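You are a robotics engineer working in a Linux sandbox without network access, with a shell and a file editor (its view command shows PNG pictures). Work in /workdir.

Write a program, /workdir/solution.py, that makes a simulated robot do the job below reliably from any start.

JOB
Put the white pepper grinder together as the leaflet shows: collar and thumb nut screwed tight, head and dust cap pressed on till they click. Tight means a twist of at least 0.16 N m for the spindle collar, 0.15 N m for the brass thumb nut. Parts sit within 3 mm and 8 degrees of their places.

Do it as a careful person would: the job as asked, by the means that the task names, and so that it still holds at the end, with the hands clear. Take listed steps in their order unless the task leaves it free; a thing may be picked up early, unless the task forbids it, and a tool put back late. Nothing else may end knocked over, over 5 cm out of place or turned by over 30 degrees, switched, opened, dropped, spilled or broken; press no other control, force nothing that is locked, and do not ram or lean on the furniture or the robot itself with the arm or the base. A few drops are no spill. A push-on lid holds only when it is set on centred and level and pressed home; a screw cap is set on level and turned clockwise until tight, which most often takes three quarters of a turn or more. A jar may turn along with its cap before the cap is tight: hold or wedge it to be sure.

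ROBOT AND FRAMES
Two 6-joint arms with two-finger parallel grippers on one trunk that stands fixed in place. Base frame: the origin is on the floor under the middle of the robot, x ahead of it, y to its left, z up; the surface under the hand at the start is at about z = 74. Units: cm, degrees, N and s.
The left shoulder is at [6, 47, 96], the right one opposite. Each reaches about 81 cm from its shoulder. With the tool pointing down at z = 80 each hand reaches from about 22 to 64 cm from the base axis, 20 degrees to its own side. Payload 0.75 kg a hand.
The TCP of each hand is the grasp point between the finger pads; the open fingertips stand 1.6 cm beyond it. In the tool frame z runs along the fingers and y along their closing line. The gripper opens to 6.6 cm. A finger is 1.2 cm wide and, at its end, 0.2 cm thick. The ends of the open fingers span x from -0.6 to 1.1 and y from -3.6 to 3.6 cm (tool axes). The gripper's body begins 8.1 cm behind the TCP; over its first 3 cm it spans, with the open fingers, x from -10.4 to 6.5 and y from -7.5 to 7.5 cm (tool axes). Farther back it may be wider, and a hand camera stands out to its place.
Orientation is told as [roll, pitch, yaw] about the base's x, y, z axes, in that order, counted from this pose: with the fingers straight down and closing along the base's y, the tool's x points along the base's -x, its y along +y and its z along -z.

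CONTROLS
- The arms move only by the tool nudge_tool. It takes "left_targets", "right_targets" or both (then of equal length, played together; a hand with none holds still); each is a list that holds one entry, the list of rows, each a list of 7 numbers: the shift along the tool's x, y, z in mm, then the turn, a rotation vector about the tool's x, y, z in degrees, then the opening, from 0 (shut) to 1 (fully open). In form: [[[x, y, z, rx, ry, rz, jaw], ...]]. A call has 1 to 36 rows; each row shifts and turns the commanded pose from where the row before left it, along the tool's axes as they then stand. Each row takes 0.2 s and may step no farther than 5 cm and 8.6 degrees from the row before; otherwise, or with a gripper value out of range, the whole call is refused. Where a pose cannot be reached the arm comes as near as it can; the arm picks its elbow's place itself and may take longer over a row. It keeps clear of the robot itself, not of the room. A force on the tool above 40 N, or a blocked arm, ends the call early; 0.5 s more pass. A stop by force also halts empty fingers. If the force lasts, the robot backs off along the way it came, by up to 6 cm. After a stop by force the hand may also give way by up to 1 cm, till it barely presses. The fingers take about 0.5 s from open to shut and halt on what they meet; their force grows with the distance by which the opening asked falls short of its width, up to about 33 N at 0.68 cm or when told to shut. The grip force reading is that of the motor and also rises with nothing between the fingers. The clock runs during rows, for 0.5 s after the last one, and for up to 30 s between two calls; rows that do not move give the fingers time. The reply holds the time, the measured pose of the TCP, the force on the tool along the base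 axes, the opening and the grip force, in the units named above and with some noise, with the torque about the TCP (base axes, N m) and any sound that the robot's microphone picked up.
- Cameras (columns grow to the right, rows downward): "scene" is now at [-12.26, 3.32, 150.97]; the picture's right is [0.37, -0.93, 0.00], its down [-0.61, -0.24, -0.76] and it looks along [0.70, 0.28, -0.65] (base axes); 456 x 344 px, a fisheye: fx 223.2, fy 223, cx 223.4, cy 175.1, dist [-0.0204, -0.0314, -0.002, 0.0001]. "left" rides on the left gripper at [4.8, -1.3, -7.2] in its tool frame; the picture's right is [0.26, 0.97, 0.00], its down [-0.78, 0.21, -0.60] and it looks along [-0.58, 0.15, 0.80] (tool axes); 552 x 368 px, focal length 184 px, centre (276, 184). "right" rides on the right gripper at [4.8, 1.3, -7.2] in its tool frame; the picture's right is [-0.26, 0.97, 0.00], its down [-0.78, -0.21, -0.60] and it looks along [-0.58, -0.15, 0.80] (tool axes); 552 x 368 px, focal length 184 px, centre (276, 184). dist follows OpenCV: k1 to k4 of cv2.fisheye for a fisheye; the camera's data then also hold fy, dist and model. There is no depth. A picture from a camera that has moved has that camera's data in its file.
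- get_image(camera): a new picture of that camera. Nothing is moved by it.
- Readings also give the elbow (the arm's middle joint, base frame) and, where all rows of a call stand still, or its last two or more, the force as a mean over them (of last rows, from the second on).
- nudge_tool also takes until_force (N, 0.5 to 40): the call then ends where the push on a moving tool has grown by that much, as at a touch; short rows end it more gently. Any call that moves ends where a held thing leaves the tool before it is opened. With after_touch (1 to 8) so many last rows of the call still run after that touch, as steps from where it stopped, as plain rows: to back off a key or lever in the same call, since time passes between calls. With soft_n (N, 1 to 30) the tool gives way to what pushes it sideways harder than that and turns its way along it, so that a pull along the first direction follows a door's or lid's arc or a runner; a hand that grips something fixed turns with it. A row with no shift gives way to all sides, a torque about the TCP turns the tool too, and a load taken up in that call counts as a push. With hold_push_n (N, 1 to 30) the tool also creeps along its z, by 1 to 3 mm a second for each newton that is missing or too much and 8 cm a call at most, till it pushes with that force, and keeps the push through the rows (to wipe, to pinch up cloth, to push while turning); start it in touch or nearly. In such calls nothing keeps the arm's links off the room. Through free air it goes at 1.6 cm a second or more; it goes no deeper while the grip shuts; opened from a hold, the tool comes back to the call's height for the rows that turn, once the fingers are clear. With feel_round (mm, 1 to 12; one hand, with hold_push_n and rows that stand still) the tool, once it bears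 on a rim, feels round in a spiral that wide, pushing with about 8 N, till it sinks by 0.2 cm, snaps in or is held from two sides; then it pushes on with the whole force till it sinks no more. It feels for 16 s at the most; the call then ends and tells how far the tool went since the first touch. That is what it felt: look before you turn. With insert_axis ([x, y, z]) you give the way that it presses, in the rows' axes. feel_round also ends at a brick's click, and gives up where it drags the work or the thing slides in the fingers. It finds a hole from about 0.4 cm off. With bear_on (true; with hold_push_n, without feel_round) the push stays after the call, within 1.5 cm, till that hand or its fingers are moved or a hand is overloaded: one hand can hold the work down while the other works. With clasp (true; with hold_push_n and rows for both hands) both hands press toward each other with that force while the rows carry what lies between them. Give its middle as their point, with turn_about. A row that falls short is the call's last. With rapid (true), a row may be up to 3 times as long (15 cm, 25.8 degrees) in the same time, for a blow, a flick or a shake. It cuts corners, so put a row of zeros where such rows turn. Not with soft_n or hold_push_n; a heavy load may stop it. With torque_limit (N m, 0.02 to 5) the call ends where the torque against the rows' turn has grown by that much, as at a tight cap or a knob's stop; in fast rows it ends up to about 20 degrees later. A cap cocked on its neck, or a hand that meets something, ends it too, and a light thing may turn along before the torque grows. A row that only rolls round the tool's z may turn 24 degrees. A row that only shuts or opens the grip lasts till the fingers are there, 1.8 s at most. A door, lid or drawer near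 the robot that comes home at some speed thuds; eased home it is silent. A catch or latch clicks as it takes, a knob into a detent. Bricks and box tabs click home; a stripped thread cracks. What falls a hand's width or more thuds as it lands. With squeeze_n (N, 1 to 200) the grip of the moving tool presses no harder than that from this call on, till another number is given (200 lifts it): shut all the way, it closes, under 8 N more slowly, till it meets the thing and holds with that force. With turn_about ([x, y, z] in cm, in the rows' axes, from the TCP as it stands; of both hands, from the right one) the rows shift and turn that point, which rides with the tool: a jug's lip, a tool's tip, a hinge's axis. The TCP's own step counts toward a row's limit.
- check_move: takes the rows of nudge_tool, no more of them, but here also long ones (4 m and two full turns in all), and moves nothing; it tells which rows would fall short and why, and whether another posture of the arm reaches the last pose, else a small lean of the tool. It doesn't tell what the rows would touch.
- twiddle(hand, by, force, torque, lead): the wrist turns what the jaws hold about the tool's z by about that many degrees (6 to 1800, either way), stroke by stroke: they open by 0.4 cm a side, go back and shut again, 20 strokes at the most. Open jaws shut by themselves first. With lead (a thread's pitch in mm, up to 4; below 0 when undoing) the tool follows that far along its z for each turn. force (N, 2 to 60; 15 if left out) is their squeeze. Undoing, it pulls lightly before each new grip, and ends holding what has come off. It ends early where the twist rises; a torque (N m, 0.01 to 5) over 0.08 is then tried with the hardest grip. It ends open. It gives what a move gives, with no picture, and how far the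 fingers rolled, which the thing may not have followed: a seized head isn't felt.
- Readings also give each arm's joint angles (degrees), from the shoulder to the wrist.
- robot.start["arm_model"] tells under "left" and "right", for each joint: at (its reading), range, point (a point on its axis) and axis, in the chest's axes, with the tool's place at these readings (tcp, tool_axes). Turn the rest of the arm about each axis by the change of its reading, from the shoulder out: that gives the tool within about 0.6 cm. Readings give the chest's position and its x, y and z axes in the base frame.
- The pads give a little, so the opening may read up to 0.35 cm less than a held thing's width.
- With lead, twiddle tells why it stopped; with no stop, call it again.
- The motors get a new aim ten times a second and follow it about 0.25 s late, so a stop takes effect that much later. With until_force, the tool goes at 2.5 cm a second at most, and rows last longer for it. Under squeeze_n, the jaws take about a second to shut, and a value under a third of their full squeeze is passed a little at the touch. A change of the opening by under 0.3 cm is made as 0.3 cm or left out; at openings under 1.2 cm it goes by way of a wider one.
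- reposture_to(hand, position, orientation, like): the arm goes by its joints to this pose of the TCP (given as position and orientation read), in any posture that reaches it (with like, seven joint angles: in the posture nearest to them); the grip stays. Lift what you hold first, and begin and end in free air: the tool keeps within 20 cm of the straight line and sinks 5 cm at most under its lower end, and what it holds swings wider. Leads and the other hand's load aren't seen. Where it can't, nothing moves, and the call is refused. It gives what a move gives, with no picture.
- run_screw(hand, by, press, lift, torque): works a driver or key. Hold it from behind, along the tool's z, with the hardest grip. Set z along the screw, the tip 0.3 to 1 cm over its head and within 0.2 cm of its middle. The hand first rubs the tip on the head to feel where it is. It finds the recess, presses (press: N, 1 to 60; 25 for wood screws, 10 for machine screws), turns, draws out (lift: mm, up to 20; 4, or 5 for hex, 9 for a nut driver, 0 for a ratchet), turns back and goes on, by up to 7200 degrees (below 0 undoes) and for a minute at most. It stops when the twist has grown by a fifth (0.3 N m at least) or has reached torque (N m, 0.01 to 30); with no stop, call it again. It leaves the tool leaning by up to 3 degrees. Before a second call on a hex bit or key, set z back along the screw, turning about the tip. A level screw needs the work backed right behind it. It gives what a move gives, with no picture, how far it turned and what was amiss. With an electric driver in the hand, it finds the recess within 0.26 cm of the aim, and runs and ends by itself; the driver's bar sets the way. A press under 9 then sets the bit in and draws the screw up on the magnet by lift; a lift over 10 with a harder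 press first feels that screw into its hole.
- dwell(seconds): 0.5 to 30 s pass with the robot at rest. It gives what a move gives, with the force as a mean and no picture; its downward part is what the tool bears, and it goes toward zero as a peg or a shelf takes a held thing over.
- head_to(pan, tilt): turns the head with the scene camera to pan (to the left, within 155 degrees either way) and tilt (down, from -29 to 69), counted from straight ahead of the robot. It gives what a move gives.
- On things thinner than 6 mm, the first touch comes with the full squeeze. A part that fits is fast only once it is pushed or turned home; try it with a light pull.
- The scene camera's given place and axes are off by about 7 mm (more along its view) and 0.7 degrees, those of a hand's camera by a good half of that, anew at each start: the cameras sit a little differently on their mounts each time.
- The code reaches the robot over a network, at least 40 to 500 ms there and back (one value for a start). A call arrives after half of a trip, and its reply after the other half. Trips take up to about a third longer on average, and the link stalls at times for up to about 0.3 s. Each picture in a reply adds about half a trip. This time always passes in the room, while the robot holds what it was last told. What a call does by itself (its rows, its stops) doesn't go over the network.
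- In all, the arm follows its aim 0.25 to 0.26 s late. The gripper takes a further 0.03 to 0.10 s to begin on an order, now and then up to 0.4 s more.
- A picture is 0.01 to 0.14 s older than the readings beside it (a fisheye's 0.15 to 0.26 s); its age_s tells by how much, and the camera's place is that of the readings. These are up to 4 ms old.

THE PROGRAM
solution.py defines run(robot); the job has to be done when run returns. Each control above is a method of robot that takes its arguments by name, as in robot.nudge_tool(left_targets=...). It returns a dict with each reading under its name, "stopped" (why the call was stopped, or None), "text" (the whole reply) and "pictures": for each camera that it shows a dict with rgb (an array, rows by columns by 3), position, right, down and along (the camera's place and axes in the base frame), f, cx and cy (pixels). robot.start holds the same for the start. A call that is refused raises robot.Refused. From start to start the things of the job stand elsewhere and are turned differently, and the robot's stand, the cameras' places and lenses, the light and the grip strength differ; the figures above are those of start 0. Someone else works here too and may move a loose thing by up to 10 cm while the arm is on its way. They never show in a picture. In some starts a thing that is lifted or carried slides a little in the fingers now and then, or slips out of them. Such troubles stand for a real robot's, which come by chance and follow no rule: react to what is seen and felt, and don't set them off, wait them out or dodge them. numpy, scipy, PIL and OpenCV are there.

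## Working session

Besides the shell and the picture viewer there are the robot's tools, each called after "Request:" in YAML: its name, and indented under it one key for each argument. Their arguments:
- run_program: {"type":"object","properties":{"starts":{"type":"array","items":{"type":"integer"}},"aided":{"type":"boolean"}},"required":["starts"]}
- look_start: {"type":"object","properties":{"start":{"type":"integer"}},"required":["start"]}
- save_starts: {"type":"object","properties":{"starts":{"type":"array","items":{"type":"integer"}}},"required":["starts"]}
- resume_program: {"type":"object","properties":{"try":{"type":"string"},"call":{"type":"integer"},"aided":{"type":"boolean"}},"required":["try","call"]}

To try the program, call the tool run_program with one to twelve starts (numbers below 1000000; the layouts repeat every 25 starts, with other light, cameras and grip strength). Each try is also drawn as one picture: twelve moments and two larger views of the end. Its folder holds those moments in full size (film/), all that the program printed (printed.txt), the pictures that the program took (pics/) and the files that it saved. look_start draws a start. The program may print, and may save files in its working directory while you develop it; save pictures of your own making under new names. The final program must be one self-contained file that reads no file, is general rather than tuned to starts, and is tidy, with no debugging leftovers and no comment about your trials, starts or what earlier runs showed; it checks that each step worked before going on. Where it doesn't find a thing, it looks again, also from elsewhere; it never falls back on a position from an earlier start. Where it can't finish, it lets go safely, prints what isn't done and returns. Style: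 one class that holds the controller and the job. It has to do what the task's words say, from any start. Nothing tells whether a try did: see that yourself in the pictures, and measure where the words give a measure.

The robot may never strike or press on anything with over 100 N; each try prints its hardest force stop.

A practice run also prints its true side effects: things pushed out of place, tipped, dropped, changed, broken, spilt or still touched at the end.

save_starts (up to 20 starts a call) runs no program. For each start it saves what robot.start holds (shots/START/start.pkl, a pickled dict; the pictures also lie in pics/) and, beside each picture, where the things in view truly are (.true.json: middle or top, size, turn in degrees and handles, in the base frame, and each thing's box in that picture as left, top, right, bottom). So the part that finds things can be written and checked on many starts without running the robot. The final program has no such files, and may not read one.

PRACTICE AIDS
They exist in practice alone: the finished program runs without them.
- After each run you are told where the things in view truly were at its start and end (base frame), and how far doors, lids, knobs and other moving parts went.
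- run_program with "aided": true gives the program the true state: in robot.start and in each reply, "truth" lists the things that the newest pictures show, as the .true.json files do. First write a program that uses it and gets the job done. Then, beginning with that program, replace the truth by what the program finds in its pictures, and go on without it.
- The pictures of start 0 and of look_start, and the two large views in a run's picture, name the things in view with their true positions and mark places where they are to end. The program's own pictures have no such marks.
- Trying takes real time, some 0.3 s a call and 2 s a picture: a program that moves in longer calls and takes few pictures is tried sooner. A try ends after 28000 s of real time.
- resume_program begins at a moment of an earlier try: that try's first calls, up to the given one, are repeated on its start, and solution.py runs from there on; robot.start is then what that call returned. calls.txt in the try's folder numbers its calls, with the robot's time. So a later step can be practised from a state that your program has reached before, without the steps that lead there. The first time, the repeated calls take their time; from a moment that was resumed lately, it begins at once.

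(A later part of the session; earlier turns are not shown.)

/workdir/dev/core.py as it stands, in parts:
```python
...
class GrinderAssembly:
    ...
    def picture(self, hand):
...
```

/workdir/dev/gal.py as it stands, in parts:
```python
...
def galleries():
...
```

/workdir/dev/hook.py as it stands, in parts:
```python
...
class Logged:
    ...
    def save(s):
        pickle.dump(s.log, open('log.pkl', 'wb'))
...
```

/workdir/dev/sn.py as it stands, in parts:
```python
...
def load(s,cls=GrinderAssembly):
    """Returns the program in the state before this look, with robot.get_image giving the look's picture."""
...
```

```bash
cd /workdir; cat dev/hook.py dev/full.py dev/res.py dev/sn.py dev/gal.py; cat dev/x31.py
```

```text
import pickle, time, sys
np.set_printoptions(precision=2, suppress=True, linewidth=200)
class Logged:
    def __init__(s, robot):
        s.r = robot; s.start = robot.start; s.Refused = robot.Refused; s.log = [('start', {}, robot.start)]; s.truth = {}; s.note(robot.start)
    def note(s, o):
        for t in o.get('truth') or []: s.truth[t['name']] = t
    def __getattr__(s, n):
        def f(**k):
            o = getattr(s.r, n)(**k); s.log.append((n, k, o)); s.note(o); return o
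        return f
    def save(s):
        pickle.dump(s.log, open('log.pkl', 'wb'))
NAMES={'spindle collar':'collar','ring burr':'ring','cone burr':'cone','coil spring':'spring','grinder head':'head','brass thumb nut':'nut','dust cap':'cap','white pepper jar':'jar'}
class Dev(GrinderAssembly):
    pics=0; base=0
    def true(s,n):
        for k,t in s.robot.truth.items():
            if NAMES.get(k)==n: return np.r_[t['centre'][:2],t['foot_top_z'][0]],t['tilt'],t['yaw'],t['foot_top_z'][1]
    def picture(s,hand):
        s.view=super().picture(hand); s.view['fits']={}; return s.view
    def measure(s,view,name,pose=None,spread=None):
        f=super().measure(view,name,pose,spread)
        if f and pose is None: view['fits'][name]=f
        return f
    def snap(s):
        return pickle.dumps({k:v for k,v in s.__dict__.items() if k not in('robot','solid','rims','finger','view','snaps')})
    def look(s,hand,seek=()):
        d=s.snap(); f=super().look(hand,seek); s.shot(s.view); o=s.robot.log[-1][2]['pictures'][hand]
        with open('snaps.bin','ab') as file: pickle.dump(dict(state=d,hand=hand,seek=list(seek),png=cv2.imencode('.png',np.asarray(o['rgb']))[1],shot={a:b for a,b in o.items() if a!='rgb'},call=s.ncall(),v=s.pics-1,truth=dict(s.robot.truth),found=f,by=sys._getframe(1).f_code.co_name,by2=sys._getframe(2).f_code.co_name,tag=getattr(s,'tag',None)),file)
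        s.log('look',hand,'v%d'%(s.pics-1),' '.join('%s%s %.2f/%.0f'%('' if f.get(n) else '!',n,x['quality'],x['surprise']) for n,x in s.view['fits'].items())); return f
    def spot(s,view,name):
        o=super().spot(view,name); t=s.true(name); s.log('spot',name,'%.2f'%o[0],o[1] is not None and o[1][:3,3],t and t[:2]); return o
    def log(s,*a):
        with open('trace.txt','a') as f: print('c%d'%s.ncall(),*a,file=f)
    def rel(s,n):
        a,b=s.true(n),s.true('jar')
        return (a[0]-b[0],a[1],'jar',b[0],b[1]) if a and b else None
    def call(s,control,**k):
        o=super().call(control,**k); e=s.extra()
        if e or o['stopped']: s.log('EVENT',control,[x for x in k if x.endswith('targets')],e,o['left_force'],o['right_force'])
        return o
    def attempt(s,step,*a):
        o=super().attempt(step,*a)
        if not o: s.log('TROUBLE in',step.__name__,a); print('  at c%d'%s.ncall())
        return o
    def fit(s,n):
        s.check(n+str(s.ncall()),False); s.log('=== FIT',n); super().fit(n); s.log('=== DONE',n,s.rel(n))
    def take(s,h,n):
        o=super().take(h,n); t=s.true(n); s.log('take',h,n,o,s.reading[h+'_grip_width'],s.reading[h+'_grip_force'],s.pose(n)[:3,3],t and t[:2]); return o
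    def choose_grip(s,*a):
        o=super().choose_grip(*a); s.log('grip',a[:2],np.array(o[:2])); return o
    def align(s,h,n,z):
        super().align(h,n,z); s.log('aligned',n,s.in_stack(n),s.rel(n))
    def lower(s,h,n,foot):
        o=super().lower(h,n,foot); s.log('lower',n,'to %.2f'%(foot[2]-74),s.in_stack(n),s.reading[h+'_force']); return o
    def push_home(s,h,n):
        c=len(s.robot.log); super().push_home(h,n); F=[o[h+'_force'] for m,k,o in s.robot.log[c:] if m=='nudge_tool']
        s.log('push',n,s.clicked(),F); s.note('%s:%s%.0f'%(n,'snap' if s.clicked() else 'NOSNAP',max(f[2] for f in F)))
    def sits(s,h,n,*z):
        o=None
        try: o=super().sits(h,n,*z); return o
        finally: s.log('sits',n,o,z,s.in_stack(n),'tilt %.0f'%(np.arccos(min(1,s.pose(n)[2,2]))/RAD),s.rel(n))
    def note(s,t): s.__dict__.setdefault('notes',[]).append(t)
    def tighten(s,h,n,idle,room):
        c=len(s.robot.log); p=super().tighten(h,n,idle,room)
        s.log('tighten',n,'idle %.2f peak %.2f'%(idle,p),[(o[h+'_torque'][2],o[OTHER[h]+'_torque'][2],o[h+'_grip_width']) for _,_,o in s.robot.log[c:]]); s.note('%s:%.2f'%(n,p)); return p
    def screwing_frame(s,h,n,*a):
        a1,b=s.true(n),s.true('jar'); s.log('stroke',n,s.in_stack(n),s.rel(n),a1 and b and (a1[2]-b[2]+180)%360-180); return super().screwing_frame(h,n,*a)
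    def shot(s,v):
        sc=2; im=cv2.resize(np.clip(v['rgb'],0,255).astype('u1')[...,::-1],None,fx=sc,fy=sc,interpolation=cv2.INTER_CUBIC)
        for n in s.known():
            if np.linalg.norm(s.relation(v['hand'],n)[0][:3,3])>36: continue
            X,_=s.edges(v,n,s.pose(n))
            if len(X):
                for u in (project(v,carry(s.relation(v['hand'],n)[0],X))[0]+.5)*sc: im[int(u[1]),int(u[0])]=(0,255,255)
        im=im[::-1,::-1].copy()
        txt='%d %s c%d '%(s.pics,v['hand'],s.ncall())+' '.join('%s %.2f/%.0f'%(n,f['quality'],f['surprise']) for n,f in v.get('fits',{}).items())
        cv2.putText(im,txt,(160,190),0,.55,(0,255,0),1); cv2.imwrite('v%03d.jpg'%s.pics,im,[cv2.IMWRITE_JPEG_QUALITY,93]); s.pics+=1
    def ncall(s): return s.base+len(s.robot.log)-1
    def check(s,tag,say=True):
        d={k:v for k,v in s.__dict__.items() if k not in('robot','view')}; d['base']=s.ncall()
        pickle.dump((d,s.robot.truth),open('ck_%s.pkl'%tag,'wb'))
        if say: print('CK',tag,s.ncall())
    @staticmethod
    def restore(r,path):
        g=Dev.__new__(Dev); d,t=pickle.load(open('/workdir/runs/'+path,'rb')); g.__dict__.update(d); g.robot=r; g.finger=ConvexHull(FINGER_HULL).equations; g.__dict__.setdefault('rims',np.zeros(PLAN.shape[:2],bool)); g.lens=g.__dict__.pop('mount',None) or g.lens; r.truth={**t,**r.truth}; return g
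    def report(s,tag,*names):
        o=s.reading; out=[tag,'c%d v%d'%(s.ncall(),s.pics-1)]
        for n in names:
            P=s.pose(n); t=s.true(n); out.append('%s est %s tilt %s true %s %s yaw %s'%(n,P[:3,3],np.round(P[:2,2]/RAD,1),t[0],t[1],t[2]) if t else n+' ?')
        print(*out)
    def state_line(s,h):
        o=s.reading; print('  ',h[0],'tcp',s.tool(h)[:3,3],'F',o[h+'_force'],'T',o[h+'_torque'],'w',o[h+'_grip_width'],o[h+'_grip_force'],'stop',o['stopped'],s.extra())
    def extra(s):
        return [l for l in s.reading['text'].split('\n') if not l.startswith(('stops so far','left_','right_','time:','chest','head pan','left joints','right joints'))]
def run(robot):
    r = Logged(robot); g = Dev(r)
    try: g.assemble()
    finally:
        r.log=[(n,k,{a:b for a,b in o.items() if a!='pictures'} if i>40 else o) for i,(n,k,o) in enumerate(r.log)]; r.save()
        print(*getattr(g,'notes',[]),'grip',max(o.get('left_grip_force',0) for _,_,o in r.log))
def run(robot):
    r = Logged(robot); g = Dev.restore(r,CK)
    try:
        for n in SHAPES:
            if n not in g.done:
                assert g.persist(g.fit,n); g.done.append(n)
    finally:
        r.log=[(n,k,{a:b for a,b in o.items() if a!='pictures'}) for i,(n,k,o) in enumerate(r.log)]; r.save()
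        print(*getattr(g,'notes',[]),'grip',max(o.get('left_grip_force',0) for _,_,o in r.log))
from off import *
import glob
cv2.setNumThreads(1)
_g=None
def snaps(run):
    run='/workdir/runs/'+run
    if os.path.exists(run+'/snaps.pkl'):
        for v,s in enumerate(pickle.load(open(run+'/snaps.pkl','rb'))): s['v']=v; s['run']=run; yield s
        return
    f=open(run+'/snaps.bin','rb')
    try:
        while 1: s=pickle.load(f); s['run']=run; yield s
    except EOFError: pass
def load(s,cls=GrinderAssembly):
    """Returns the program in the state before this look, with robot.get_image giving the look's picture."""
    global _g
    f=Fake()
    if _g is None:
        f.start=pickle.load(open('/workdir/runs/030_start131/log.pkl','rb'))[0][2]; _g=GrinderAssembly(f).__dict__
    g=cls.__new__(cls); g.__dict__.update(pickle.loads(pickle.dumps({k:v for k,v in _g.items() if k not in('robot','solid')}))); g.solid=_g['solid']
    g.__dict__.update(pickle.loads(s['state'])); g.robot=f
    rgb=cv2.imdecode(s['png'],1) if 'png' in s else cv2.imread(s['file'])[...,::-1]
    f.next={'pictures':{s['hand']:dict(s['shot'],rgb=rgb)}}
    return g
def true(s,n):
    for k,t in s['truth'].items():
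        if NAMES.get(k)==n: return t
def crop(g,v,n,pose=None,r=None,size=200,edges=True):
    pose=g.pose(n) if pose is None else pose; cam=inverse(g.camera(v['hand'])[0]); c=carry(cam,waist(n,pose)); u=project(v,c)[0]
    r=r or (SHAPES[n]['patch'][0]*1.5+.6+(n=='collar')*2.5); sc=size/2/(r*v['f']/c[2])
    M=np.array([[-sc,0,size/2+sc*u[0]],[0,-sc,size/2+sc*u[1]]]); im=cv2.warpAffine(np.clip(v['rgb']*1.2,0,255).astype('u1')[...,::-1],M,(size,size),flags=cv2.INTER_CUBIC)
    if edges:
        X,_=g.edges(v,n,pose)
        if len(X):
            for p in project(v,carry(cam@pose,X))[0]@M[:,:2].T+M[:,2]:
                if 0<=p.min() and p.max()<size-1: im[int(p[1]+.5),int(p[0]+.5)]=(0,255,255)
    return im
from sn import *
RUNS=['032_start150','033_start154','033_start157','033_start161']
def galleries():
    out=[]
    for r in RUNS:
        S=[s for s in snaps(r) if s['tag']]
        for i in range(0,len(S),8):
            G=S[i:i+8]; n=G[0]['tag']; t=true(G[-1],n); g=load(G[-1]); P=g.pose(n)
            ok=np.linalg.norm(waist(n,P)[:2]-t['centre'][:2])<(1.5 if n!='collar' or t['tilt']<10 else 0) and abs(np.arccos(P[2,2])/RAD-t['tilt'])<15
            out.append(dict(run=r,name=n,snaps=G,tilt=t['tilt'],ok=ok,centre=np.array(t['centre']),yaw=np.arctan2(P[1,2],P[0,2])/RAD))
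    return out
class X(Dev):
    forced=None
    def choose_grip(s,h,n):
        return (s.heading(h,s.pose(n)[:3,3]) if abs(s.pose(n)[2,2])>.7 else s.yaw, s.forced) if s.forced is not None else super().choose_grip(h,n)
    def lose(s,n,place):
        P=s.pose(n); t=np.arccos(P[2,2])/RAD; t=min((0,180)+TILTS[n],key=lambda a:abs(a-t)); yaw=np.arctan2(P[1,2],P[0,2])/RAD
        tr=s.true(n); s.log('released',n,'tilt %.0f'%(np.arccos(P[2,2])/RAD),tr)
        s.assume(n,resting(n,[*place[:2],TABLE],t,yaw),[.25,.25,.02,.1,.1,0] if t in(0,180) else [.1,.25,.25,4,4,0])
    def discover(s,v,n): return super().discover(v,n) if n not in s.known() else True
    def look(s,h,seek=()):
        f=super().look(h,seek); return {**f,**{n:True for n in f if n in s.parent and s.fallen(n)}}
    def gallery(s,h,n):
        s.tag=n; p=waist(n,s.pose(n)); s.opening[h]=FULL_OPENING
        for sw,lean,up in ((0,20,6),(-70,8,6),(70,8,6),(160,0,8),(-160,0,8),(0,20,10)):
            T=leaning(p+[0,0,up+1],s.heading(h,p)+sw,lean)
            if abs(sw)>100: s.swing(h,leaning(p+[0,0,up+1],s.heading(h,p)+sw/2,lean)); s.roll(h,-sw/2,step=20)
            else: s.swing(h,T)
            s.look(h)
        s.overview(h,p); s.look(h); s.overview(h,p+[6,6*SIDE[h],0]); s.look(h)
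        s.log('state',n,'tilt %.0f'%(np.arccos(s.pose(n)[2,2])/RAD),waist(n,s.pose(n)),s.true(n)); s.tag=None
    def flip(s,h,n,spot):
        s.forced=46; ok=s.take(h,n); s.forced=None; assert ok
        s.transport(h,n,spot); s.yaw=yaw_and_lean(s.tool(h))[0]
        s.move(h,leaning(spot+[0,0,SHAPES[n]['patch'][0]+2.4],s.yaw,-38),offset=frame(carry(inverse(s.tool(h)),waist(n,s.pose(n)))))
        s.touch_down(h,n); s.lose(n,waist(n,s.pose(n))); s.set_opening(h,s.open_for(n)); s.move(h,shifted(s.tool(h),[0,0,9]),step=.8)
    def demo(s,n):
        s.log('=== DEMO',n); home=s.pose(n)[:3,3]; h=s.fetch(n); spot=s.free_spot(h,n)
        s.put_down(h,n,spot); s.gallery(h,n)
        s.flip(h,n,spot); s.gallery(h,n)
        if n not in('collar','spring'): s.flip(h,n,spot); s.gallery(h,n)
        for i in range(3):
            if not s.fallen(n): break
            assert s.take(h,n); s.put_down(h,n,spot)
            if s.fallen(n) and i==0: s.gallery(h,n)
        s.fetch(n); s.transport(h,n,home); s.bring(h,n,home+[0,0,.1],step=.4); s.assume(n,frame(home),[.3,.3,.02,.1,.1,0]); s.set_opening(h,s.open_for(n)); s.rise(h)
        s.note('%s:%s'%(n,s.true(n)[1]))
def run(robot):
    r = Logged(robot); g = X(r)
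    try:
        g.survey(); g.place_jar()
        for n in ('cone','ring','nut','cap','head','spring','collar'):
            try: g.demo(n)
            except (Trouble,AssertionError) as e:
                print(n,'failed',repr(e),g.ncall()); g.forced=None
                for h in HANDS:
                    if g.held(h): g.lose(g.held(h),g.pose(g.held(h))[:3,3])
                    g.attempt(g.clear_hand,h)
    finally:
        r.log=[(n,k,{a:b for a,b in o.items() if a!='pictures'} if i>40 else o) for i,(n,k,o) in enumerate(r.log)]; r.save()
        print(*getattr(g,'notes',[]))
```

```bash
cd /workdir; ls -t /tmp/*.py | head; for f in $(ls -t /tmp/*.py | head -4); do echo "--- $f"; cat $f; done; cat dev/off.py dev/sub.py dev/slides.py
```

```text
/tmp/a.py
/tmp/b.py
/tmp/e1.py
/tmp/t.py
/tmp/v.py
/tmp/k.py
--- /tmp/a.py
from gal import *
Gs=galleries(); ims=[]
def edge(g,v):
    soft=np.log(g.blurred(v,0.8).mean(2)+10); fine=soft-cv2.GaussianBlur(soft,(0,0),2.5)
    return ramp(np.sqrt(cv2.GaussianBlur(fine**2,(0,0),1.5)),.008,.025)
for n,run,tilt,k in (('cap','150',0,6),('cap','154',90,6),('cap','161',0,0),('ring','161',90,1),('spring','161',90,6)):
    G=[G for G in Gs if G['name']==n and G['run'].endswith(run) and abs(G['tilt']-tilt)<10][0]
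    s=G['snaps'][k]; g=load(s); v=g.picture(s['hand'])
    for im in (v['rgb'][...,::-1],np.dstack([g.likeness(v,n)*255]*3),np.dstack([edge(g,v)*255]*3)): ims.append(cv2.resize(im.clip(0,255).astype('u1')[::-1,::-1][90:,60:500],None,fx=.9,fy=.9,interpolation=cv2.INTER_AREA))
save(ims,3)
--- /tmp/b.py
import pickle,numpy as np
O=sorted(sum([pickle.load(open('/tmp/cls%d.pkl'%i,'rb')) for i in (0,1)],[]),key=lambda r:(r['name'],r['tilt']))
def right(r,row):
    t=r['tilt']; t=0 if t<30 or (t>150 and r['name']=='ring') else 180 if t>150 else 115 if t>105 else 90
    if row[0]!=t: return False
    if t%180==0 or r['name']=='collar': return True
    m=180 if r['name'] in('ring','spring') else 360
    return abs((row[5]-r['yaw']+m/2)%m-m/2)<25
for label,fn in (('q',lambda R:R[:,2]),('q*c',lambda R:R[:,2]*R[:,4]),('ev.3',lambda R:(R[:,2]-.3)*R[:,3]),('ev.4',lambda R:(R[:,2]-.4)*R[:,3]),('q sqrtN',lambda R:R[:,2]*R[:,3]**.4)):
    print(label)
    for n in sorted({r['name'] for r in O}):
        row=''
        for r in O:
            if r['name']==n: row+=' %d:'%r['tilt']+''.join('-' if not len(R) else '.' if right(r,R[fn(R).argmax()]) else {0:'U',90:'L',115:'S',180:'D'}[R[fn(R).argmax(),0]] for k,rank,d,R in r['views'])
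        print('  ',n,row)
--- /tmp/e1.py
from sub import sub,cut
# ---- constants
cut('p0','# Width at the grip','# Heights of a part\'s foot over','''# Width at the grip, least height of the fingertips over the part's lowest point, how far
# behind the tips the part's axis crosses the pads, and the height of its waist.
GRIPS = {"jar": (5.0, 4.6, 1.2, 5.0), "collar": (5.0, 0.4, 0.6, 1.0), "spring": (1.3, 0.2, 0.4, 0.5),
         "cone": (2.2, 0.4, 0.6, 1.0), "ring": (3.5, 0.4, 0.6, 1.1), "head": (5.0, 0.5, 0.7, 1.3),
         "nut": (2.4, 0.25, 0.4, 0.6), "cap": (5.2, 0.6, 0.7, 1.5)}
LEANS = (20, 25, 30, 12, 38, 0, 46)
JAR_LEANS = (45, 52, 40, 60, 68, 76)
# Leans for a part that has to be turned over, and the tilts at which a part can lie.
TUMBLE_LEANS = (46, -38, 30, -20, 15, 0)
TILTS = {"jar": (), "collar": (90, 115), "spring": (90,), "cone": (81, 180), "ring": (90,),
         "head": (90, 180), "nut": (90, 180), "cap": (90, 180)}

''')
sub('p0','"spring": (11.33, 11.33), "cone": (12.38, 12.38), "ring": (11.08, 11.08)','"spring": (11.35, 11.35), "cone": (12.45, 12.45), "ring": (11.15, 11.15)')
sub('p0','''outline=[(0, 0.03), (1.22, 0.03), (1.23, 1.08), (0.9, 1.52), (0, 1.52)], rings=[1, 2, 3], sides=[1])''','''outline=[(0.3, 0.03), (1.22, 0.03), (1.23, 1.08), (0.9, 1.52), (0, 1.52), (0, 1.1), (0.3, 1.1)], rings=[0, 1, 2, 3], sides=[1])''')
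sub('p0','''outline=[(0, 0), (2.6, 0), (2.6, 3.02), (0, 3.02)], rings=[1, 2], sides=[1])''','''outline=[(2.3, 0), (2.6, 0), (2.6, 3.02), (0, 3.02), (0, 2.7), (2.3, 2.7)], rings=[0, 1, 2], sides=[1])''')
sub('p0','rings=[1, 2, 4, 5], sides=[1, 3]','rings=[0, 1, 2, 4, 5], sides=[1, 3]')
# ---- helpers
sub('p1','''def project(view, points):''','''def lowest(name, pose):
    """Height of a part's lowest point."""
    radius, height = np.transpose(SHAPES[name]["outline"])
    return pose[2, 3] + ((height - height.min()) * pose[2, 2] - radius * np.hypot(*pose[:2, 2])).min()


def waist(name, pose):
    return carry(pose, [0, 0, GRIPS[name][3]])


def resting(name, place, tilt=0, yaw=0):
    """Pose of a part that rests on the ground, its waist over a place and its top tilted toward yaw."""
    pose = frame(axes=turn([0, 0, yaw]) @ turn([0, tilt, 0]))
    return shifted(pose, np.subtract(place, [*waist(name, pose)[:2], lowest(name, pose)]))


def yaw_and_lean(tool):
    """Undoes leaning()."""
    yaw = np.arctan2(-tool[0, 1], tool[1, 1]) / RAD
    ahead, _, up = turn([0, 0, -yaw]) @ tool[:3, 2]
    return yaw, np.arctan2(ahead, -up) / RAD


def project(view, points):''')
sub('p2','''    def known(self):''','''    def fallen(self, name):
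        return self.pose(name)[2, 2] < 0.7

    def footing(self, name):
        """A part's frame, or a level frame under it if it is not upright."""
        pose = self.pose(name)
        return frame([*waist(name, pose)[:2], lowest(name, pose)]) if self.fallen(name) else pose

    def known(self):''')
# ---- look
sub('p3','''                merit = fit["quality"] - 0.008 * fit["surprise"]
                found[name] = merit > LEAST_QUALITY.get(name, 0.33) and fit["surprise"] < 25
                if found[name]:
                    self.absorb(*fit["update"])
''','''                found[name] = self.accept(name, fit)
''')
sub('p3','''    def discover(self, view, name):''','''    def accept(self, name, fit):
        """Takes a fit in, unless it is poor, far from the estimate, or has a part sunk into the stack."""
        if fit["quality"] - 0.008 * fit["surprise"] < LEAST_QUALITY.get(name, 0.33) or fit["surprise"] > 25:
            return False
        before = self.state.copy(), self.cov.copy()
        self.absorb(*fit["update"])
        if self.parent[name] == "jar" and self.in_stack(name)[2] < HEIGHTS[name][1] - 0.45:
            self.state, self.cov = before
            return False
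        return True

    def discover(self, view, name):''')
# ---- grips
cut('p3','    def grip_frame(','    def surface(','''    def grip_frame(self, name, yaw, lean, pose=None):
        """Tool frame that holds a part, where it is or at a given pose."""
        _, tips, behind, _ = GRIPS[name]
        pose = self.pose(name) if pose is None else pose
        point = waist(name, pose)
        point[2] = max(point[2], lowest(name, pose) + tips + behind * np.cos(lean * RAD) + 0.5 * abs(np.sin(lean * RAD)))
        return leaning(point, yaw, lean) @ frame([-PAD_MIDDLE, 0, behind - FINGERTIP])

''')
cut('p3','    def choose_grip(','    def before_grip(','''    def tumble(self, name, yaw, lean):
        """The lean that brings a part, gripped like this, nearest to upright, and the tilt that it then settles at."""
        ahead, _, up = turn([0, 0, -yaw]) @ self.pose(name)[:3, 2]
        for goal in (0, *TILTS[name]):
            for side in (1, -1):
                exact = lean + (np.arctan2(ahead, up) / RAD - side * goal + 180) % 360 - 180
                possible = np.clip(exact, min(TUMBLE_LEANS), max(TUMBLE_LEANS))
                if abs(possible - exact) < (14 if goal else 34):
                    return possible, goal
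        return lean, 180

    def grip_options(self, hand, name):
        """Headings and leans from which a part can be gripped, each with its cost."""
        pose = self.pose(name)
        heading = self.heading(hand, pose[:3, 3])
        yaws = heading + np.arange(-90, 91, 15)
        if abs(pose[2, 2]) < 0.7:
            yaws = np.arctan2(pose[1, 2], pose[0, 2]) / RAD + np.array([0, 180])
        leans = TUMBLE_LEANS if self.fallen(name) else JAR_LEANS if name == "jar" else LEANS
        for yaw in yaws:
            swing = abs((yaw - heading + 180) % 360 - 180)
            for rank, lean in enumerate(leans):
                left = self.tumble(name, yaw, lean)[1] if self.fallen(name) else 0
                yield swing / 60 + 0.2 * rank + left / 45, swing, yaw, lean

    def choose_grip(self, hand, name):
        """Heading and lean at which the open hand reaches a part with most room."""
        obstacles = self.obstacles(name)
        own = self.surface([part for part in self.known() if name in (part, self.root(part))])
        options = []
        for cost, swing, yaw, lean in self.grip_options(hand, name):
            tool = self.grip_frame(name, yaw, lean)
            way = [self.before_grip(name, tool, distance) for distance in (0, 2, 4, 7, 10)]
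            room = min(self.clearance(pose, self.opening[hand], obstacles) for pose in way)
            room = min(room, self.clearance(tool, self.opening[hand], own, fingers=False) + 0.5)
            options.append((cost - 2 * min(room, 1.2) - 6 * min(room, 0.3), room, swing, yaw, lean, way))
        for _, room, swing, yaw, lean, way in sorted(options, key=lambda option: option[0]):
            postures = [self.posture(hand, pose) if room > -0.35 else None for pose in (way[0], way[-1])]
            if all(joints is not None and (swing < 5 or abs(joints[4]) > 24) for joints in postures):
                return yaw, lean
        raise Trouble(f"the {hand} hand has no way to take the {name}")

''')
sub('p3','''and from its body to the level of the trays' rims."""''','''and from its body to the table."""''')
sub('p3','''        lowest = tool[2, 3] + np.minimum''','''        bottom = tool[2, 3] + np.minimum''')
sub('p3','return min(distance.min(), lowest - TRAY_RIM)','return min(distance.min(), bottom - self.ground(tool[:3, 3]))')
sub('p3','''    def clearance(self''','''    def ground(self, point):
        """Height that the hand has to keep over near a point: a tray may stand there, or none."""
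        return TRAY_RIM if point[0] > TRAYS_BEGIN else TABLE

    def clearance(self''')
sub('p0','ROBOT_FRONT =','TRAYS_BEGIN = 38\nROBOT_FRONT =')
cut('p3','    def upright(','    def bring(','''    def upright(self, hand, name, foot, yaw=None):
        """Pose and offset with which move() sets the footing of a held part level at this point."""
        offset = inverse(self.tool(hand)) @ self.footing(name)
        across = offset[:3, :3].T @ [0, 1, 0]
        offset = offset @ frame(axes=turn([0, 0, np.arctan2(-across[0], across[1]) / RAD]))
        return frame(foot, turn([0, 0, yaw_and_lean(self.tool(hand))[0] if yaw is None else yaw])), offset

''')
sub('p3','''        start, yaw = self.pose(name)[:3, 3], self.heading(hand, goal)
        pose, offset = self.upright(hand, name, start)
        first = np.arctan2(pose[1, 0], pose[0, 0]) / RAD
''','''        start, yaw = self.footing(name)[:3, 3], self.heading(hand, goal)
        offset, first = self.upright(hand, name, start)[1], yaw_and_lean(self.tool(hand))[0]
        first = yaw + (first - yaw + 180) % 360 - 180
''')
cut('p3','    def put_down(','    def press(','''    def free_spot(self, hand, name):
        """A place on the bare table with room for the hand at all leans."""
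        def room(place):
            tools = [leaning(place + [0, 0, 2.5], self.heading(hand, place), lean) for lean in TUMBLE_LEANS]
            return min(self.clearance(tool, FULL_OPENING, obstacles) for tool in tools)

        obstacles = self.obstacles(name)
        places = [np.array([x, y * SIDE[hand], TABLE]) for x, y in FREE_SPOTS]
        return max(places, key=lambda place: min(room(place), 1))

    def touch_down(self, hand, name):
        """Lowers a held part until the table bears it, also if it has slid in the fingers."""
        start, way = self.tool(hand), lowest(name, self.pose(name)) - TABLE + 0.4
        for depth in np.linspace(max(way - 2.6, 0), way, int(min(way, 2.6) / 0.5) + 2)[1:]:
            path = self.path(hand, shifted(start, [0, 0, -depth]), 0.3, np.eye(4))
            if self.follow(hand, path, learn=False) or self.tool(hand)[2, 3] > start[2, 3] - depth + 0.7:
                break
        self.press(hand, 0)

    def put_down(self, hand, name, place):
        """Sets a held part on the bare table, as near to upright as the wrist can turn it, and draws back."""
        self.transport(hand, name, place)
        if self.fallen(name):
            self.turn_over(hand, name, place)
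        else:
            self.loosen(name, SLIDE)
            self.look(hand)
            self.bring(hand, name, [*place[:2], min(self.pose(name)[2, 3], TABLE + 2.4)], step=0.6)
        self.touch_down(hand, name)
        if name == "jar":
            self.stand(name)
        else:
            self.lose(name, waist(name, self.pose(name)))
        self.set_opening(hand, self.open_for(name))
        self.look(hand)
        self.move(hand, self.before_grip(name, self.tool(hand), 9), step=0.8)

    def turn_over(self, hand, name, place):
        """Tumbles a held part toward upright, a little above a place."""
        tool = self.tool(hand)
        yaw, lean = yaw_and_lean(tool)
        point, part = waist(name, self.pose(name)), inverse(tool) @ self.pose(name)
        offset = frame(carry(inverse(tool), point))
        goal = leaning(place + [0, 0, SHAPES[name]["patch"][0] + 2.4], yaw, self.tumble(name, yaw, lean)[0])
        self.move(hand, goal, offset=offset)

''')
sub('p3','''        point, part = waist(name, self.pose(name)), inverse(tool) @ self.pose(name)
        offset = frame(carry(inverse(tool), point))
''','''        offset = frame(carry(inverse(tool), waist(name, self.pose(name))))
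''')
sub('p0','TRAYS_BEGIN = 38\n','TRAYS_BEGIN = 38\nFREE_SPOTS = [(33, 19), (32, 24), (30, 15), (30, 29), (27, 21), (36, 15)]\n')
cut('p3','    def fetch(','    def upright(','''    def fetch(self, name):
        """Gets a part into a hand, upright, looking for it anew whenever it is not where it was."""
        for _ in range(6):
            self.find(name)
            hand = self.hand_for(name)
            if self.held(hand) != name:
                apart = {each: np.linalg.norm((self.pose(name) - self.tool(each))[:2, 3]) for each in HANDS}
                if name == "jar" or self.fallen(name) or apart[OTHER[hand]] < 24:
                    self.park(OTHER[hand])
                if apart[hand] > 20 or self.tool(hand)[2, 2] > -0.6:
                    self.park(hand)
                if not self.take(hand, name):
                    self.lose(name, self.pose(name)[:3, 3])
                    self.move(hand, self.before_grip(name, self.tool(hand), 5), step=1.0)
                    continue
            if not self.fallen(name):
                return hand
            self.put_down(hand, name, self.free_spot(hand, name))
        raise Trouble(f"the {name} cannot be picked up")

''')
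sub('p4','self.grip_frame(name, self.heading(hand, self.on_axis(0)), 20, self.on_axis(SPINDLE_TOP + 3))','self.grip_frame(name, self.heading(hand, self.on_axis(0)), 20, frame(self.on_axis(SPINDLE_TOP + 3)))')
sub('p4','''WORK_SPOT if name == "jar" else WORK_SPOT + [7, 12 * SIDE[hand], 0])''','''WORK_SPOT if name == "jar" else self.free_spot(hand, name))''')
sub('p4','''        across = self.tool(hand)[:3, 1]
        tcp = self.pose(name)[:3, 3] + [0, 0, GRIPS[name][1] + FINGERTIP + rise]
        return leaning(tcp, np.arctan2(-across[0], across[1]) / RAD, 0) @ frame([-offset, 0, 0])''','''        tcp = self.pose(name)[:3, 3] + [0, 0, GRIPS[name][1] + FINGERTIP + rise]
        return leaning(tcp, yaw_and_lean(self.tool(hand))[0], 0) @ frame([-offset, 0, 0])''')
sub('p4','def sits(self, hand, name, lowest, highest):','def sits(self, hand, name, low, high):')
sub('p4','straight and lowest - slack < self.in_stack(name)[2] < highest + slack','straight and low - slack < self.in_stack(name)[2] < high + slack')
--- /tmp/t.py
exec(open('/workdir/dev/off.py').read())
data=[]
for run in ('runs/011_start1','runs/009_start27','runs/009_start29','runs/009_start35','runs/009_start25','runs/006_start1'):
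    g,T,views=replay(run); cal=set()
    for n,p in T.items(): g.assume(n,frame(p),[.04,.04,.02,.1,.1,0])
    for i,v in enumerate(views):
        h=v['hand']
        if run.endswith('011_start1') and i>16: break
        if h not in cal: cal.add(h); g.calibrate_mount(v)
        k=0
        for n in ('collar','head','cap','ring','nut','cone'):
            if n in T and np.linalg.norm(g.relation(h,n)[0][:3,3])<36:
                m=g.measure(v,n)
                if m and m['quality']>.4 and m['surprise']<25: g.absorb(*m['update']); k+=1
        rel=g.relation(h,'jar')[0]; X,Tn=g.edges(v,'jar',g.pose('jar'))
        if len(X)>14 and k and np.linalg.norm(rel[:3,3])<32: data.append((run,i,v['corns'],rel,X,Tn))
pickle.dump(data,open('/tmp/jar.pkl','wb'))
A=[];b=[];W=[]
for run,i,v,rel,X,Tn in data:
    D=np.linalg.norm(rel[:3,3]); sg=max(.8,.13*184/D)
    px,nm,sl=g.edge_geometry(v,rel,X,Tn); d,w=g.edge_offsets(v,px,nm,5,sg)
    e=unit(X*[1,1,0]); gr=(sl[:,:3]*e).sum(1); t=(X[:,2]-.5)/7.2
    a=np.c_[gr*(1-t),gr*t,sl[:,2]*(t<.01),sl[:,2]*(t>.99)]; A.append(a); b.append(d); W.append(w)
    x=np.linalg.solve(a.T@(a*w[:,None])+np.eye(4),a.T@(d*w)); print(run[5:],i,round(D),len(X),round(w.mean(),2),x)
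A=np.vstack(A);b=np.concatenate(b);W=np.concatenate(W); print(np.linalg.solve(A.T@(A*W[:,None]),A.T@(b*W)))
import sys,pickle,time,os; sys.path.insert(0,'/workdir/dev'); os.system('python /workdir/dev/build.py')
from core import *
np.set_printoptions(precision=2, suppress=True, linewidth=200)
NAMES={'spindle collar':'collar','ring burr':'ring','cone burr':'cone','coil spring':'spring','grinder head':'head','brass thumb nut':'nut','dust cap':'cap','white pepper jar':'jar'}
class Fake:
    def get_image(s,camera): return s.next
def replay(run):
    L=pickle.load(open(run+'/log.pkl','rb')); f=Fake(); f.start=L[0][2]; g=GrinderAssembly(f); T={}
    for n,k,o in L:
        for t in o.get('truth') or []:
            if t['name'] in NAMES: T.setdefault(NAMES[t['name']],np.r_[t['centre'][:2],t['foot_top_z'][0]])
    def gen():
        for n,k,o in L[1:]:
            if n=='get_image':
                f.next=o
                if k['camera']!='scene': yield g.picture(k['camera'])
            elif 'left_position' in o:
                g.reading=o
                for h in HANDS: g.joints[h]=g.read_joints(h,g.read_pose(h))
    return g,T,gen()
def draw(g,v,sc=2,names=None):
    im=cv2.resize(np.clip(v['rgb'],0,255).astype('u1')[...,::-1],None,fx=sc,fy=sc,interpolation=cv2.INTER_CUBIC)
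    for n in names or g.parent:
        X,_=g.edges(v,n,g.pose(n))
        if len(X):
            for u in (project(v,carry(g.relation(v['hand'],n)[0],X))[0]+.5)*sc: im[int(u[1]),int(u[0])]=(0,255,255)
    return im[::-1,::-1].copy()
def save(ims,cols,f='/tmp/m.png'):
    ims=list(ims)
    while len(ims)%cols: ims.append(ims[0]*0)
    cv2.imwrite(f,np.vstack([np.hstack(ims[i:i+cols]) for i in range(0,len(ims),cols)]))
def scatter(sets,title='',w=400,h=300):
    im=np.full((h,w,3),255,'u1'); A=np.vstack(sets); lo,hi=A.min(0),A.max(0)+1e-6
    for s,c in zip(sets,[(255,0,0),(0,160,0),(0,0,255),(0,0,0),(200,0,200)]*5):
        for p in (s-lo)/(hi-lo): cv2.circle(im,(int(10+p[0]*(w-20)),int(h-10-p[1]*(h-40))),2,c,-1)
    cv2.putText(im,'%s x %.2f..%.2f y %.2f..%.2f'%(title,lo[0],hi[0],lo[1],hi[1]),(5,15),0,.45,(0,0,0),1); cv2.rectangle(im,(0,0),(w-1,h-1),(0,0,0)); return im
def sub(f,a,b,n=1):
    p='/workdir/dev/%s.py'%f; s=open(p).read(); assert s.count(a)>=1,(f,a); open(p,'w').write(s.replace(a,b) if n==0 else s.replace(a,b,n))
def cut(f,a,b,new):
    p='/workdir/dev/%s.py'%f; s=open(p).read(); i=s.index(a); j=s.index(b,i) if b else len(s); open(p,'w').write(s[:i]+new+s[j:])
import pickle,numpy as np,glob,sys
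from scipy.spatial.transform import Rotation as R
np.set_printoptions(precision=1,suppress=True,linewidth=200)
W={'spindle collar':5,'ring burr':3.5,'cone burr':2.2,'coil spring':1.3,'grinder head':5,'brass thumb nut':2.4,'dust cap':5.2,'white pepper jar':5}
for d in sorted(sum([glob.glob('/workdir/runs/%s*/log.pkl'%a) for a in sys.argv[1:]],[])):
    L=pickle.load(open(d,'rb')); prev={}; out=[]; carries=0
    for i,(n,k,o) in enumerate(L):
        if n!='nudge_tool': continue
        if 'left the tool' in o['text']: out.append('c%d LEFT'%i)
        for h in('left','right'):
            if h+'_targets' not in k: continue
            p=np.array(o[h+'_position']); A=R.from_euler('xyz',o[h+'_orientation'],degrees=True).as_matrix()
            shut=k[h+'_targets'][0][-1][6]==0
            for t in o.get('truth') or []:
                if t['name'] in W:
                    c=np.array(t['centre']); r=A.T@(c-p); key=(h,t['name'])
                    if key in prev and shut:
                        r0,p0,tl0=prev[key]
                        if np.linalg.norm(p-p0)>3: carries+=1
                        if np.linalg.norm(p-p0)>1.2 and (np.linalg.norm(r-r0)>0.4) : out.append('c%d %s d%s way %.0f tilt %s>%s'%(i,t['name'].split()[-1],r-r0,np.linalg.norm(p-p0),tl0,t['tilt']))
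                    if shut and np.hypot(*(c-p)[:2])<1.8 and abs(c[2]-p[2])<3.5 and abs(o[h+'_grip_width']+.15-W[t['name']])<.3 and (key in prev or c[2]<80): prev[key]=(r,p,t['tilt'])
                    else: prev.pop(key,None)
    print(d.split('/')[3],carries,'; '.join(out))
```

```bash
cd /workdir; python /tmp/b.py; PYTHONPATH=$PYTHONPATH:/workdir/dev python dev/slides.py 028 030 032 033
```

```text
q
   cap  0:-.--.. 0:------ 0:-.--.. 0:-.--.. 90:-.--LL 90:-.-... 90:-.--LL 90:-.--.. 90:-.--LL 90:-.--.. 180:UUUU.. 180:.UUUUU 180:.U.UUU
   collar  0:...... 0:...... 4:------ 90:...... 115:...... 116:...... 116:......
   cone  0:..L... 0:...... 0:...... 73:.L.LU. 90:....L. 90:....LL 90:...... 90:....L. 180:.-.... 180:...... 180:...... 180:.-..LL
   head  0:...... 0:------ 0:...... 0:...... 90:...... 90:...... 90:...... 90:...... 90:...... 90:...... 180:...... 180:...... 180:......
   nut  0:...... 0:...... 0:...... 90:...... 90:...... 90:...... 90:...... 180:...... 180:......
   ring  0:------ 0:...... 0:.-.... 0:...... 90:.-.... 90:.-.... 90:.-.... 90:.-.... 90:---.-- 90:.-.... 90:.-.... 176:.-.... 180:...... 180:......
   spring  0:LL.LLL 0:....L. 90:...... 90:.-.U..
q*c
   cap  0:-.--.. 0:------ 0:-.--.. 0:-L--.. 90:-L--LL 90:-.-L.. 90:-L--LL 90:-.--.. 90:-L--LL 90:-.--.. 180:L.UULL 180:U.UULL 180:LUUULL
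   collar  0:...... 0:...... 4:------ 90:S....S 115:...... 116:...... 116:......
   cone  0:..L... 0:..L... 0:..L... 73:LLLLDL 90:..L.D. 90:.LL.LU 90:.D..DU 90:.LLLL. 180:.-L... 180:..L... 180:..L... 180:.-L...
   head  0:...... 0:------ 0:...... 0:...... 90:...... 90:...... 90:...... 90:...... 90:...... 90:...... 180:...... 180:...... 180:......
   nut  0:...... 0:...... 0:...D.. 90:...... 90:...... 90:...... 90:...... 180:...... 180:......
   ring  0:------ 0:.L.L.. 0:.-.L.. 0:.L.L.. 90:.-.U.. 90:.-.U.. 90:.-.U.. 90:L-.L.. 90:---L-- 90:.-.L.. 90:.-.... 176:.-.L.. 180:.L.L.. 180:.L.L..
   spring  0:LL.LLL 0:...LLL 90:.....L 90:.-LULL
ev.3
   cap  0:-.--.. 0:------ 0:-.--.. 0:-.--.. 90:-.--.. 90:-.-.LL 90:-.--L. 90:-L--LL 90:-.--.. 90:-.--L. 180:...... 180:...... 180:.U..U.
   collar  0:...... 0:...... 4:------ 90:...... 115:...... 116:...... 116:......
   cone  0:..L... 0:...... 0:...... 73:.L.L.. 90:..L.L. 90:....LL 90:...... 90:....L. 180:.-.... 180:...... 180:...... 180:.-..LL
   head  0:...... 0:------ 0:...... 0:...... 90:...... 90:...... 90:...... 90:...... 90:...... 90:...... 180:...... 180:...... 180:......
   nut  0:...... 0:...... 0:...... 90:...... 90:....L. 90:...... 90:...... 180:...... 180:......
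   ring  0:------ 0:...... 0:.-.... 0:...... 90:.-.... 90:.-.... 90:.-.... 90:.-.... 90:---.-- 90:.-.... 90:.-.... 176:.-.... 180:...... 180:......
   spring  0:LLLLLL 0:LL.LL. 90:...... 90:.-.U..
ev.4
   cap  0:-.--.. 0:------ 0:-.--.. 0:-.--.. 90:-.--LL 90:-.-.LL 90:-.--LL 90:-L--.L 90:-.--LL 90:-.--.. 180:...... 180:..UUUU 180:.U.UU.
   collar  0:...... 0:...... 4:------ 90:...... 115:...... 116:...... 116:......
   cone  0:..L... 0:...... 0:...... 73:.L.LU. 90:..L.L. 90:....LL 90:.U.... 90:....L. 180:.-.... 180:...... 180:...... 180:.-..LL
   head  0:...... 0:------ 0:...... 0:...... 90:...... 90:...... 90:...... 90:...... 90:...... 90:...... 180:...... 180:...... 180:......
   nut  0:...... 0:...... 0:...... 90:...... 90:...... 90:...... 90:...... 180:...... 180:......
   ring  0:------ 0:...... 0:.-.... 0:...... 90:.-.... 90:.-.... 90:.-.... 90:.-.... 90:---L-- 90:.-.... 90:.-.... 176:.-.... 180:...... 180:......
   spring  0:LLLLLL 0:.L.LL. 90:...... 90:.-.U..
q sqrtN
   cap  0:-.--.. 0:------ 0:-.--.. 0:-.--.. 90:-.--.. 90:-.-.LL 90:-.--LL 90:-L--.L 90:-.--LL 90:-.--L. 180:...... 180:..UU.. 180:.U.U..
   collar  0:...... 0:...... 4:------ 90:...... 115:...... 116:...... 116:......
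   cone  0:..L... 0:...... 0:...... 73:.L.L.. 90:..L.L. 90:....LL 90:...... 90:....L. 180:.-.... 180:...... 180:...... 180:.-..LL
   head  0:...... 0:------ 0:...... 0:...... 90:...... 90:...... 90:...... 90:...... 90:...... 90:...... 180:...... 180:...... 180:......
   nut  0:...... 0:...... 0:...... 90:...... 90:....L. 90:...... 90:...... 180:...... 180:......
   ring  0:------ 0:...... 0:.-.... 0:...... 90:.-.... 90:.-.... 90:.-.... 90:.-.... 90:---.-- 90:.-.... 90:.-.... 176:.-.... 180:...... 180:......
   spring  0:LLLLLL 0:LL.LL. 90:...... 90:.-.U..
028_start100 24 
028_start101 21 c313 nut d[ 0.1  0.4 -0.3] way 22 tilt 0>1
028_start102 29 c31 jar d[-0.2  0.4  0.1] way 24 tilt 0>0; c189 spring d[-0.3  0.3  0.2] way 34 tilt 0>1; c193 spring d[ 0.  -0.4 -0. ] way 15 tilt 1>1; c232 burr d[-0.3  0.3  0.2] way 36 tilt 0>1; c476 head d[ 0.3 -0.4  0.1] way 22 tilt 3>29
028_start103 22 
028_start104 25 c61 collar d[-0.3  0.  -0.4] way 14 tilt 2>1; c351 nut d[ 0.3  0.3 -0.1] way 26 tilt 0>1; c674 cap d[ 0.4  0.3 -0. ] way 23 tilt 1>2
028_start105 20 c175 spring d[ 0.2  0.5 -0. ] way 15 tilt 1>1; c214 burr d[ 0.2  0.6 -0.1] way 15 tilt 0>1; c254 burr d[ 0.1  0.6 -0.1] way 15 tilt 1>1
028_start106 1 
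028_start107 20 c70 collar d[-0.2 -0.1 -0.3] way 13 tilt 5>0; c273 burr d[-0.1 -0.3 -0.4] way 15 tilt 1>1; c383 nut d[-0.2 -0.6  0. ] way 23 tilt 1>2
028_start108 26 c95 collar d[-0.2  0.2 -0.6] way 15 tilt 5>2
028_start109 4 
028_start110 21 c166 spring d[0.  0.5 0.1] way 15 tilt 1>0; c198 burr d[ 0.   0.5 -0. ] way 14 tilt 1>1; c242 burr d[ 0.1 -0.2 -0.3] way 24 tilt 0>1; c244 burr d[0.  0.5 0. ] way 15 tilt 1>1; c314 LEFT; c314 nut d[ 0.4 -1.8 -2.2] way 10 tilt 1>0; c353 LEFT; c426 LEFT
028_start111 35 c628 head d[0.5 0.  1.5] way 2 tilt 8>13
030_start108 23 c29 jar d[-0.8  0.1 -1.4] way 24 tilt 0>1; c333 nut d[0.4 0.1 0. ] way 21 tilt 0>0
030_start109 22 
030_start110 22 c173 spring d[-0.1  0.5 -0.1] way 14 tilt 1>1; c210 burr d[ 0.   0.5 -0. ] way 14 tilt 1>1; c247 burr d[-0.   0.5 -0.4] way 14 tilt 1>1; c344 nut d[0.  0.4 0. ] way 15 tilt 0>0
030_start125 22 
030_start126 23 
030_start127 22 c35 jar d[-0.3  0.4  0.2] way 24 tilt 1>0; c62 collar d[-0.2  0.4 -0.1] way 25 tilt 0>0; c181 spring d[-0.4  0.4  0.2] way 33 tilt 0>1; c243 burr d[-0.3  0.2  0.1] way 34 tilt 1>1; c277 burr d[-0.2  0.4 -0. ] way 26 tilt 0>1
030_start128 23 
030_start129 10 
030_start130 16 c188 spring d[ 0.   0.6 -0.1] way 14 tilt 1>1; c225 burr d[ 0.2  0.7 -0. ] way 14 tilt 1>1; c261 burr d[ 0.1  0.7 -0. ] way 14 tilt 1>1; c352 LEFT; c352 nut d[-3.3  3.4 -2. ] way 21 tilt 0>180
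030_start131 1 c32 jar d[-1.2  0.2 -0.9] way 19 tilt 0>0
030_start132 22 c356 nut d[-0.2 -0.6  0.1] way 24 tilt 0>1; c545 cap d[-0.2 -0.4  0.1] way 20 tilt 0>1; c553 cap d[-0.3 -0.3  0.1] way 14 tilt 1>3
030_start137 22 
032_start150 26 c303 burr d[-0.  -1.3 -0.1] way 2 tilt 0>84; c344 burr d[-0.1 -1.3 -0.1] way 2 tilt 90>174; c861 burr d[-0.1 -1.2 -0.2] way 2 tilt 0>83; c899 burr d[-0.  -1.2 -0.1] way 3 tilt 90>174; c1279 burr d[ 0.3 -0.7 -1.3] way 1 tilt 180>180; c1320 collar d[-0.1 -1.1 -0.1] way 3 tilt 4>79
033_start154 21 c396 burr d[ 0.3 -0.2 -0.4] way 1 tilt 180>97; c475 LEFT; c475 nut d[-2.  -0.3 -5.2] way 5 tilt 0>0; c543 cap d[-0.2  0.3 -0.6] way 2 tilt 0>84; c586 cap d[-0.1  0.3 -0.6] way 1 tilt 92>176; c627 cap d[-0.2  0.3 -0.6] way 2 tilt 180>96; c671 cap d[-0.1  0.3 -0.6] way 1 tilt 90>6; c692 cap d[-0.3 -0.3  0. ] way 26 tilt 0>0; c707 head d[0.2 0.5 0. ] way 18 tilt 0>1; c753 head d[-0.1  0.3 -0.6] way 2 tilt 0>84; c793 head d[-0.1  0.3 -0.6] way 2 tilt 90>174; c877 head d[-0.1  0.3 -0.5] way 1 tilt 90>6
033_start157 23 c100 burr d[ 0.  -1.3  0. ] way 2 tilt 0>84; c141 burr d[-0.  -1.2  0.1] way 2 tilt 90>174; c182 burr d[-0.1 -1.2  0.1] way 3 tilt 179>96; c225 burr d[-0.1 -1.3 -0.1] way 2 tilt 90>4; c267 burr d[-0.1  0.4 -0.4] way 26 tilt 0>1; c311 burr d[-0.  -1.2  0.1] way 2 tilt 0>84; c351 burr d[-0.1 -1.2  0.1] way 2 tilt 90>174; c392 burr d[-0.  -1.3  0.1] way 2 tilt 180>96; c431 LEFT; c431 burr d[-2.  -1.  -1.7] way 3 tilt 90>90; c451 nut d[-0.5 -0.9 -0.1] way 24 tilt 0>1; c493 LEFT; c493 nut d[-2.2  0.1 -1.9] way 3 tilt 0>0; c513 cap d[-0.3 -0.3  0. ] way 25 tilt 0>1; c558 cap d[ 0.4 -0.8  1.2] way 2 tilt 0>83; c660 head d[ 0.3 -0.8  1.1] way 6 tilt 0>84
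033_start161 24 c126 burr d[-0.2 -0.4 -0.1] way 1 tilt 1>84; c166 burr d[-0.1 -0.5 -0.2] way 2 tilt 90>174; c207 burr d[-0.1 -0.4 -0.1] way 2 tilt 179>97; c250 burr d[-0.1 -0.5 -0.1] way 2 tilt 90>7; c345 nut d[-0.2  2.  -0.1] way 3 tilt 0>84; c385 nut d[-0.1  2.  -0.1] way 3 tilt 90>174; c469 nut d[-0.3  2.1 -0.1] way 3 tilt 90>6; c551 cap d[-0.2  1.9 -0.2] way 2 tilt 0>84; c592 cap d[-0.1  1.9  0. ] way 3 tilt 90>174; c633 cap d[-0.2  2.  -0.1] way 2 tilt 180>96; c675 cap d[-0.3  1.8 -0.1] way 3 tilt 91>6; c757 head d[-0.3  1.9 -0.1] way 2 tilt 0>84; c838 head d[-0.2  2.  -0.1] way 2 tilt 180>96; c879 head d[-0.2  1.8 -0.1] way 2 tilt 90>6; c959 spring d[-0.2 -0.5 -0.1] way 2 tilt 1>83; c1000 spring d[0.2 0.4 0. ] way 1 tilt 91>6; c1091 collar d[-0.1 -0.4 -0.1] way 2 tilt 0>84
```

```bash
cd /workdir; cat > /tmp/a.py <<'E'
from gal import *
Gs=galleries(); ims=[]
for n,run,tilt,k in (('cap','150',0,6),('cap','154',90,7),('ring','161',90,6),('spring','161',90,7),('cone','157',90,6),('ring','157',0,7)):
    G=[G for G in Gs if G['name']==n and G['run'].endswith(run) and abs(G['tilt']-tilt)<10][0]
    s=G['snaps'][k]; g=load(s); v=g.picture(s['hand'])
    ims.append(v['rgb'][::-1,::-1,::-1].clip(0,255).astype('u1'))
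save(ims,3)
E
PYTHONPATH=$PYTHONPATH:/workdir/dev python /tmp/a.py; ls start0/pics
```

```text
000_left.json
000_left.png
000_right.json
000_right.png
000_scene.json
000_scene.png
```

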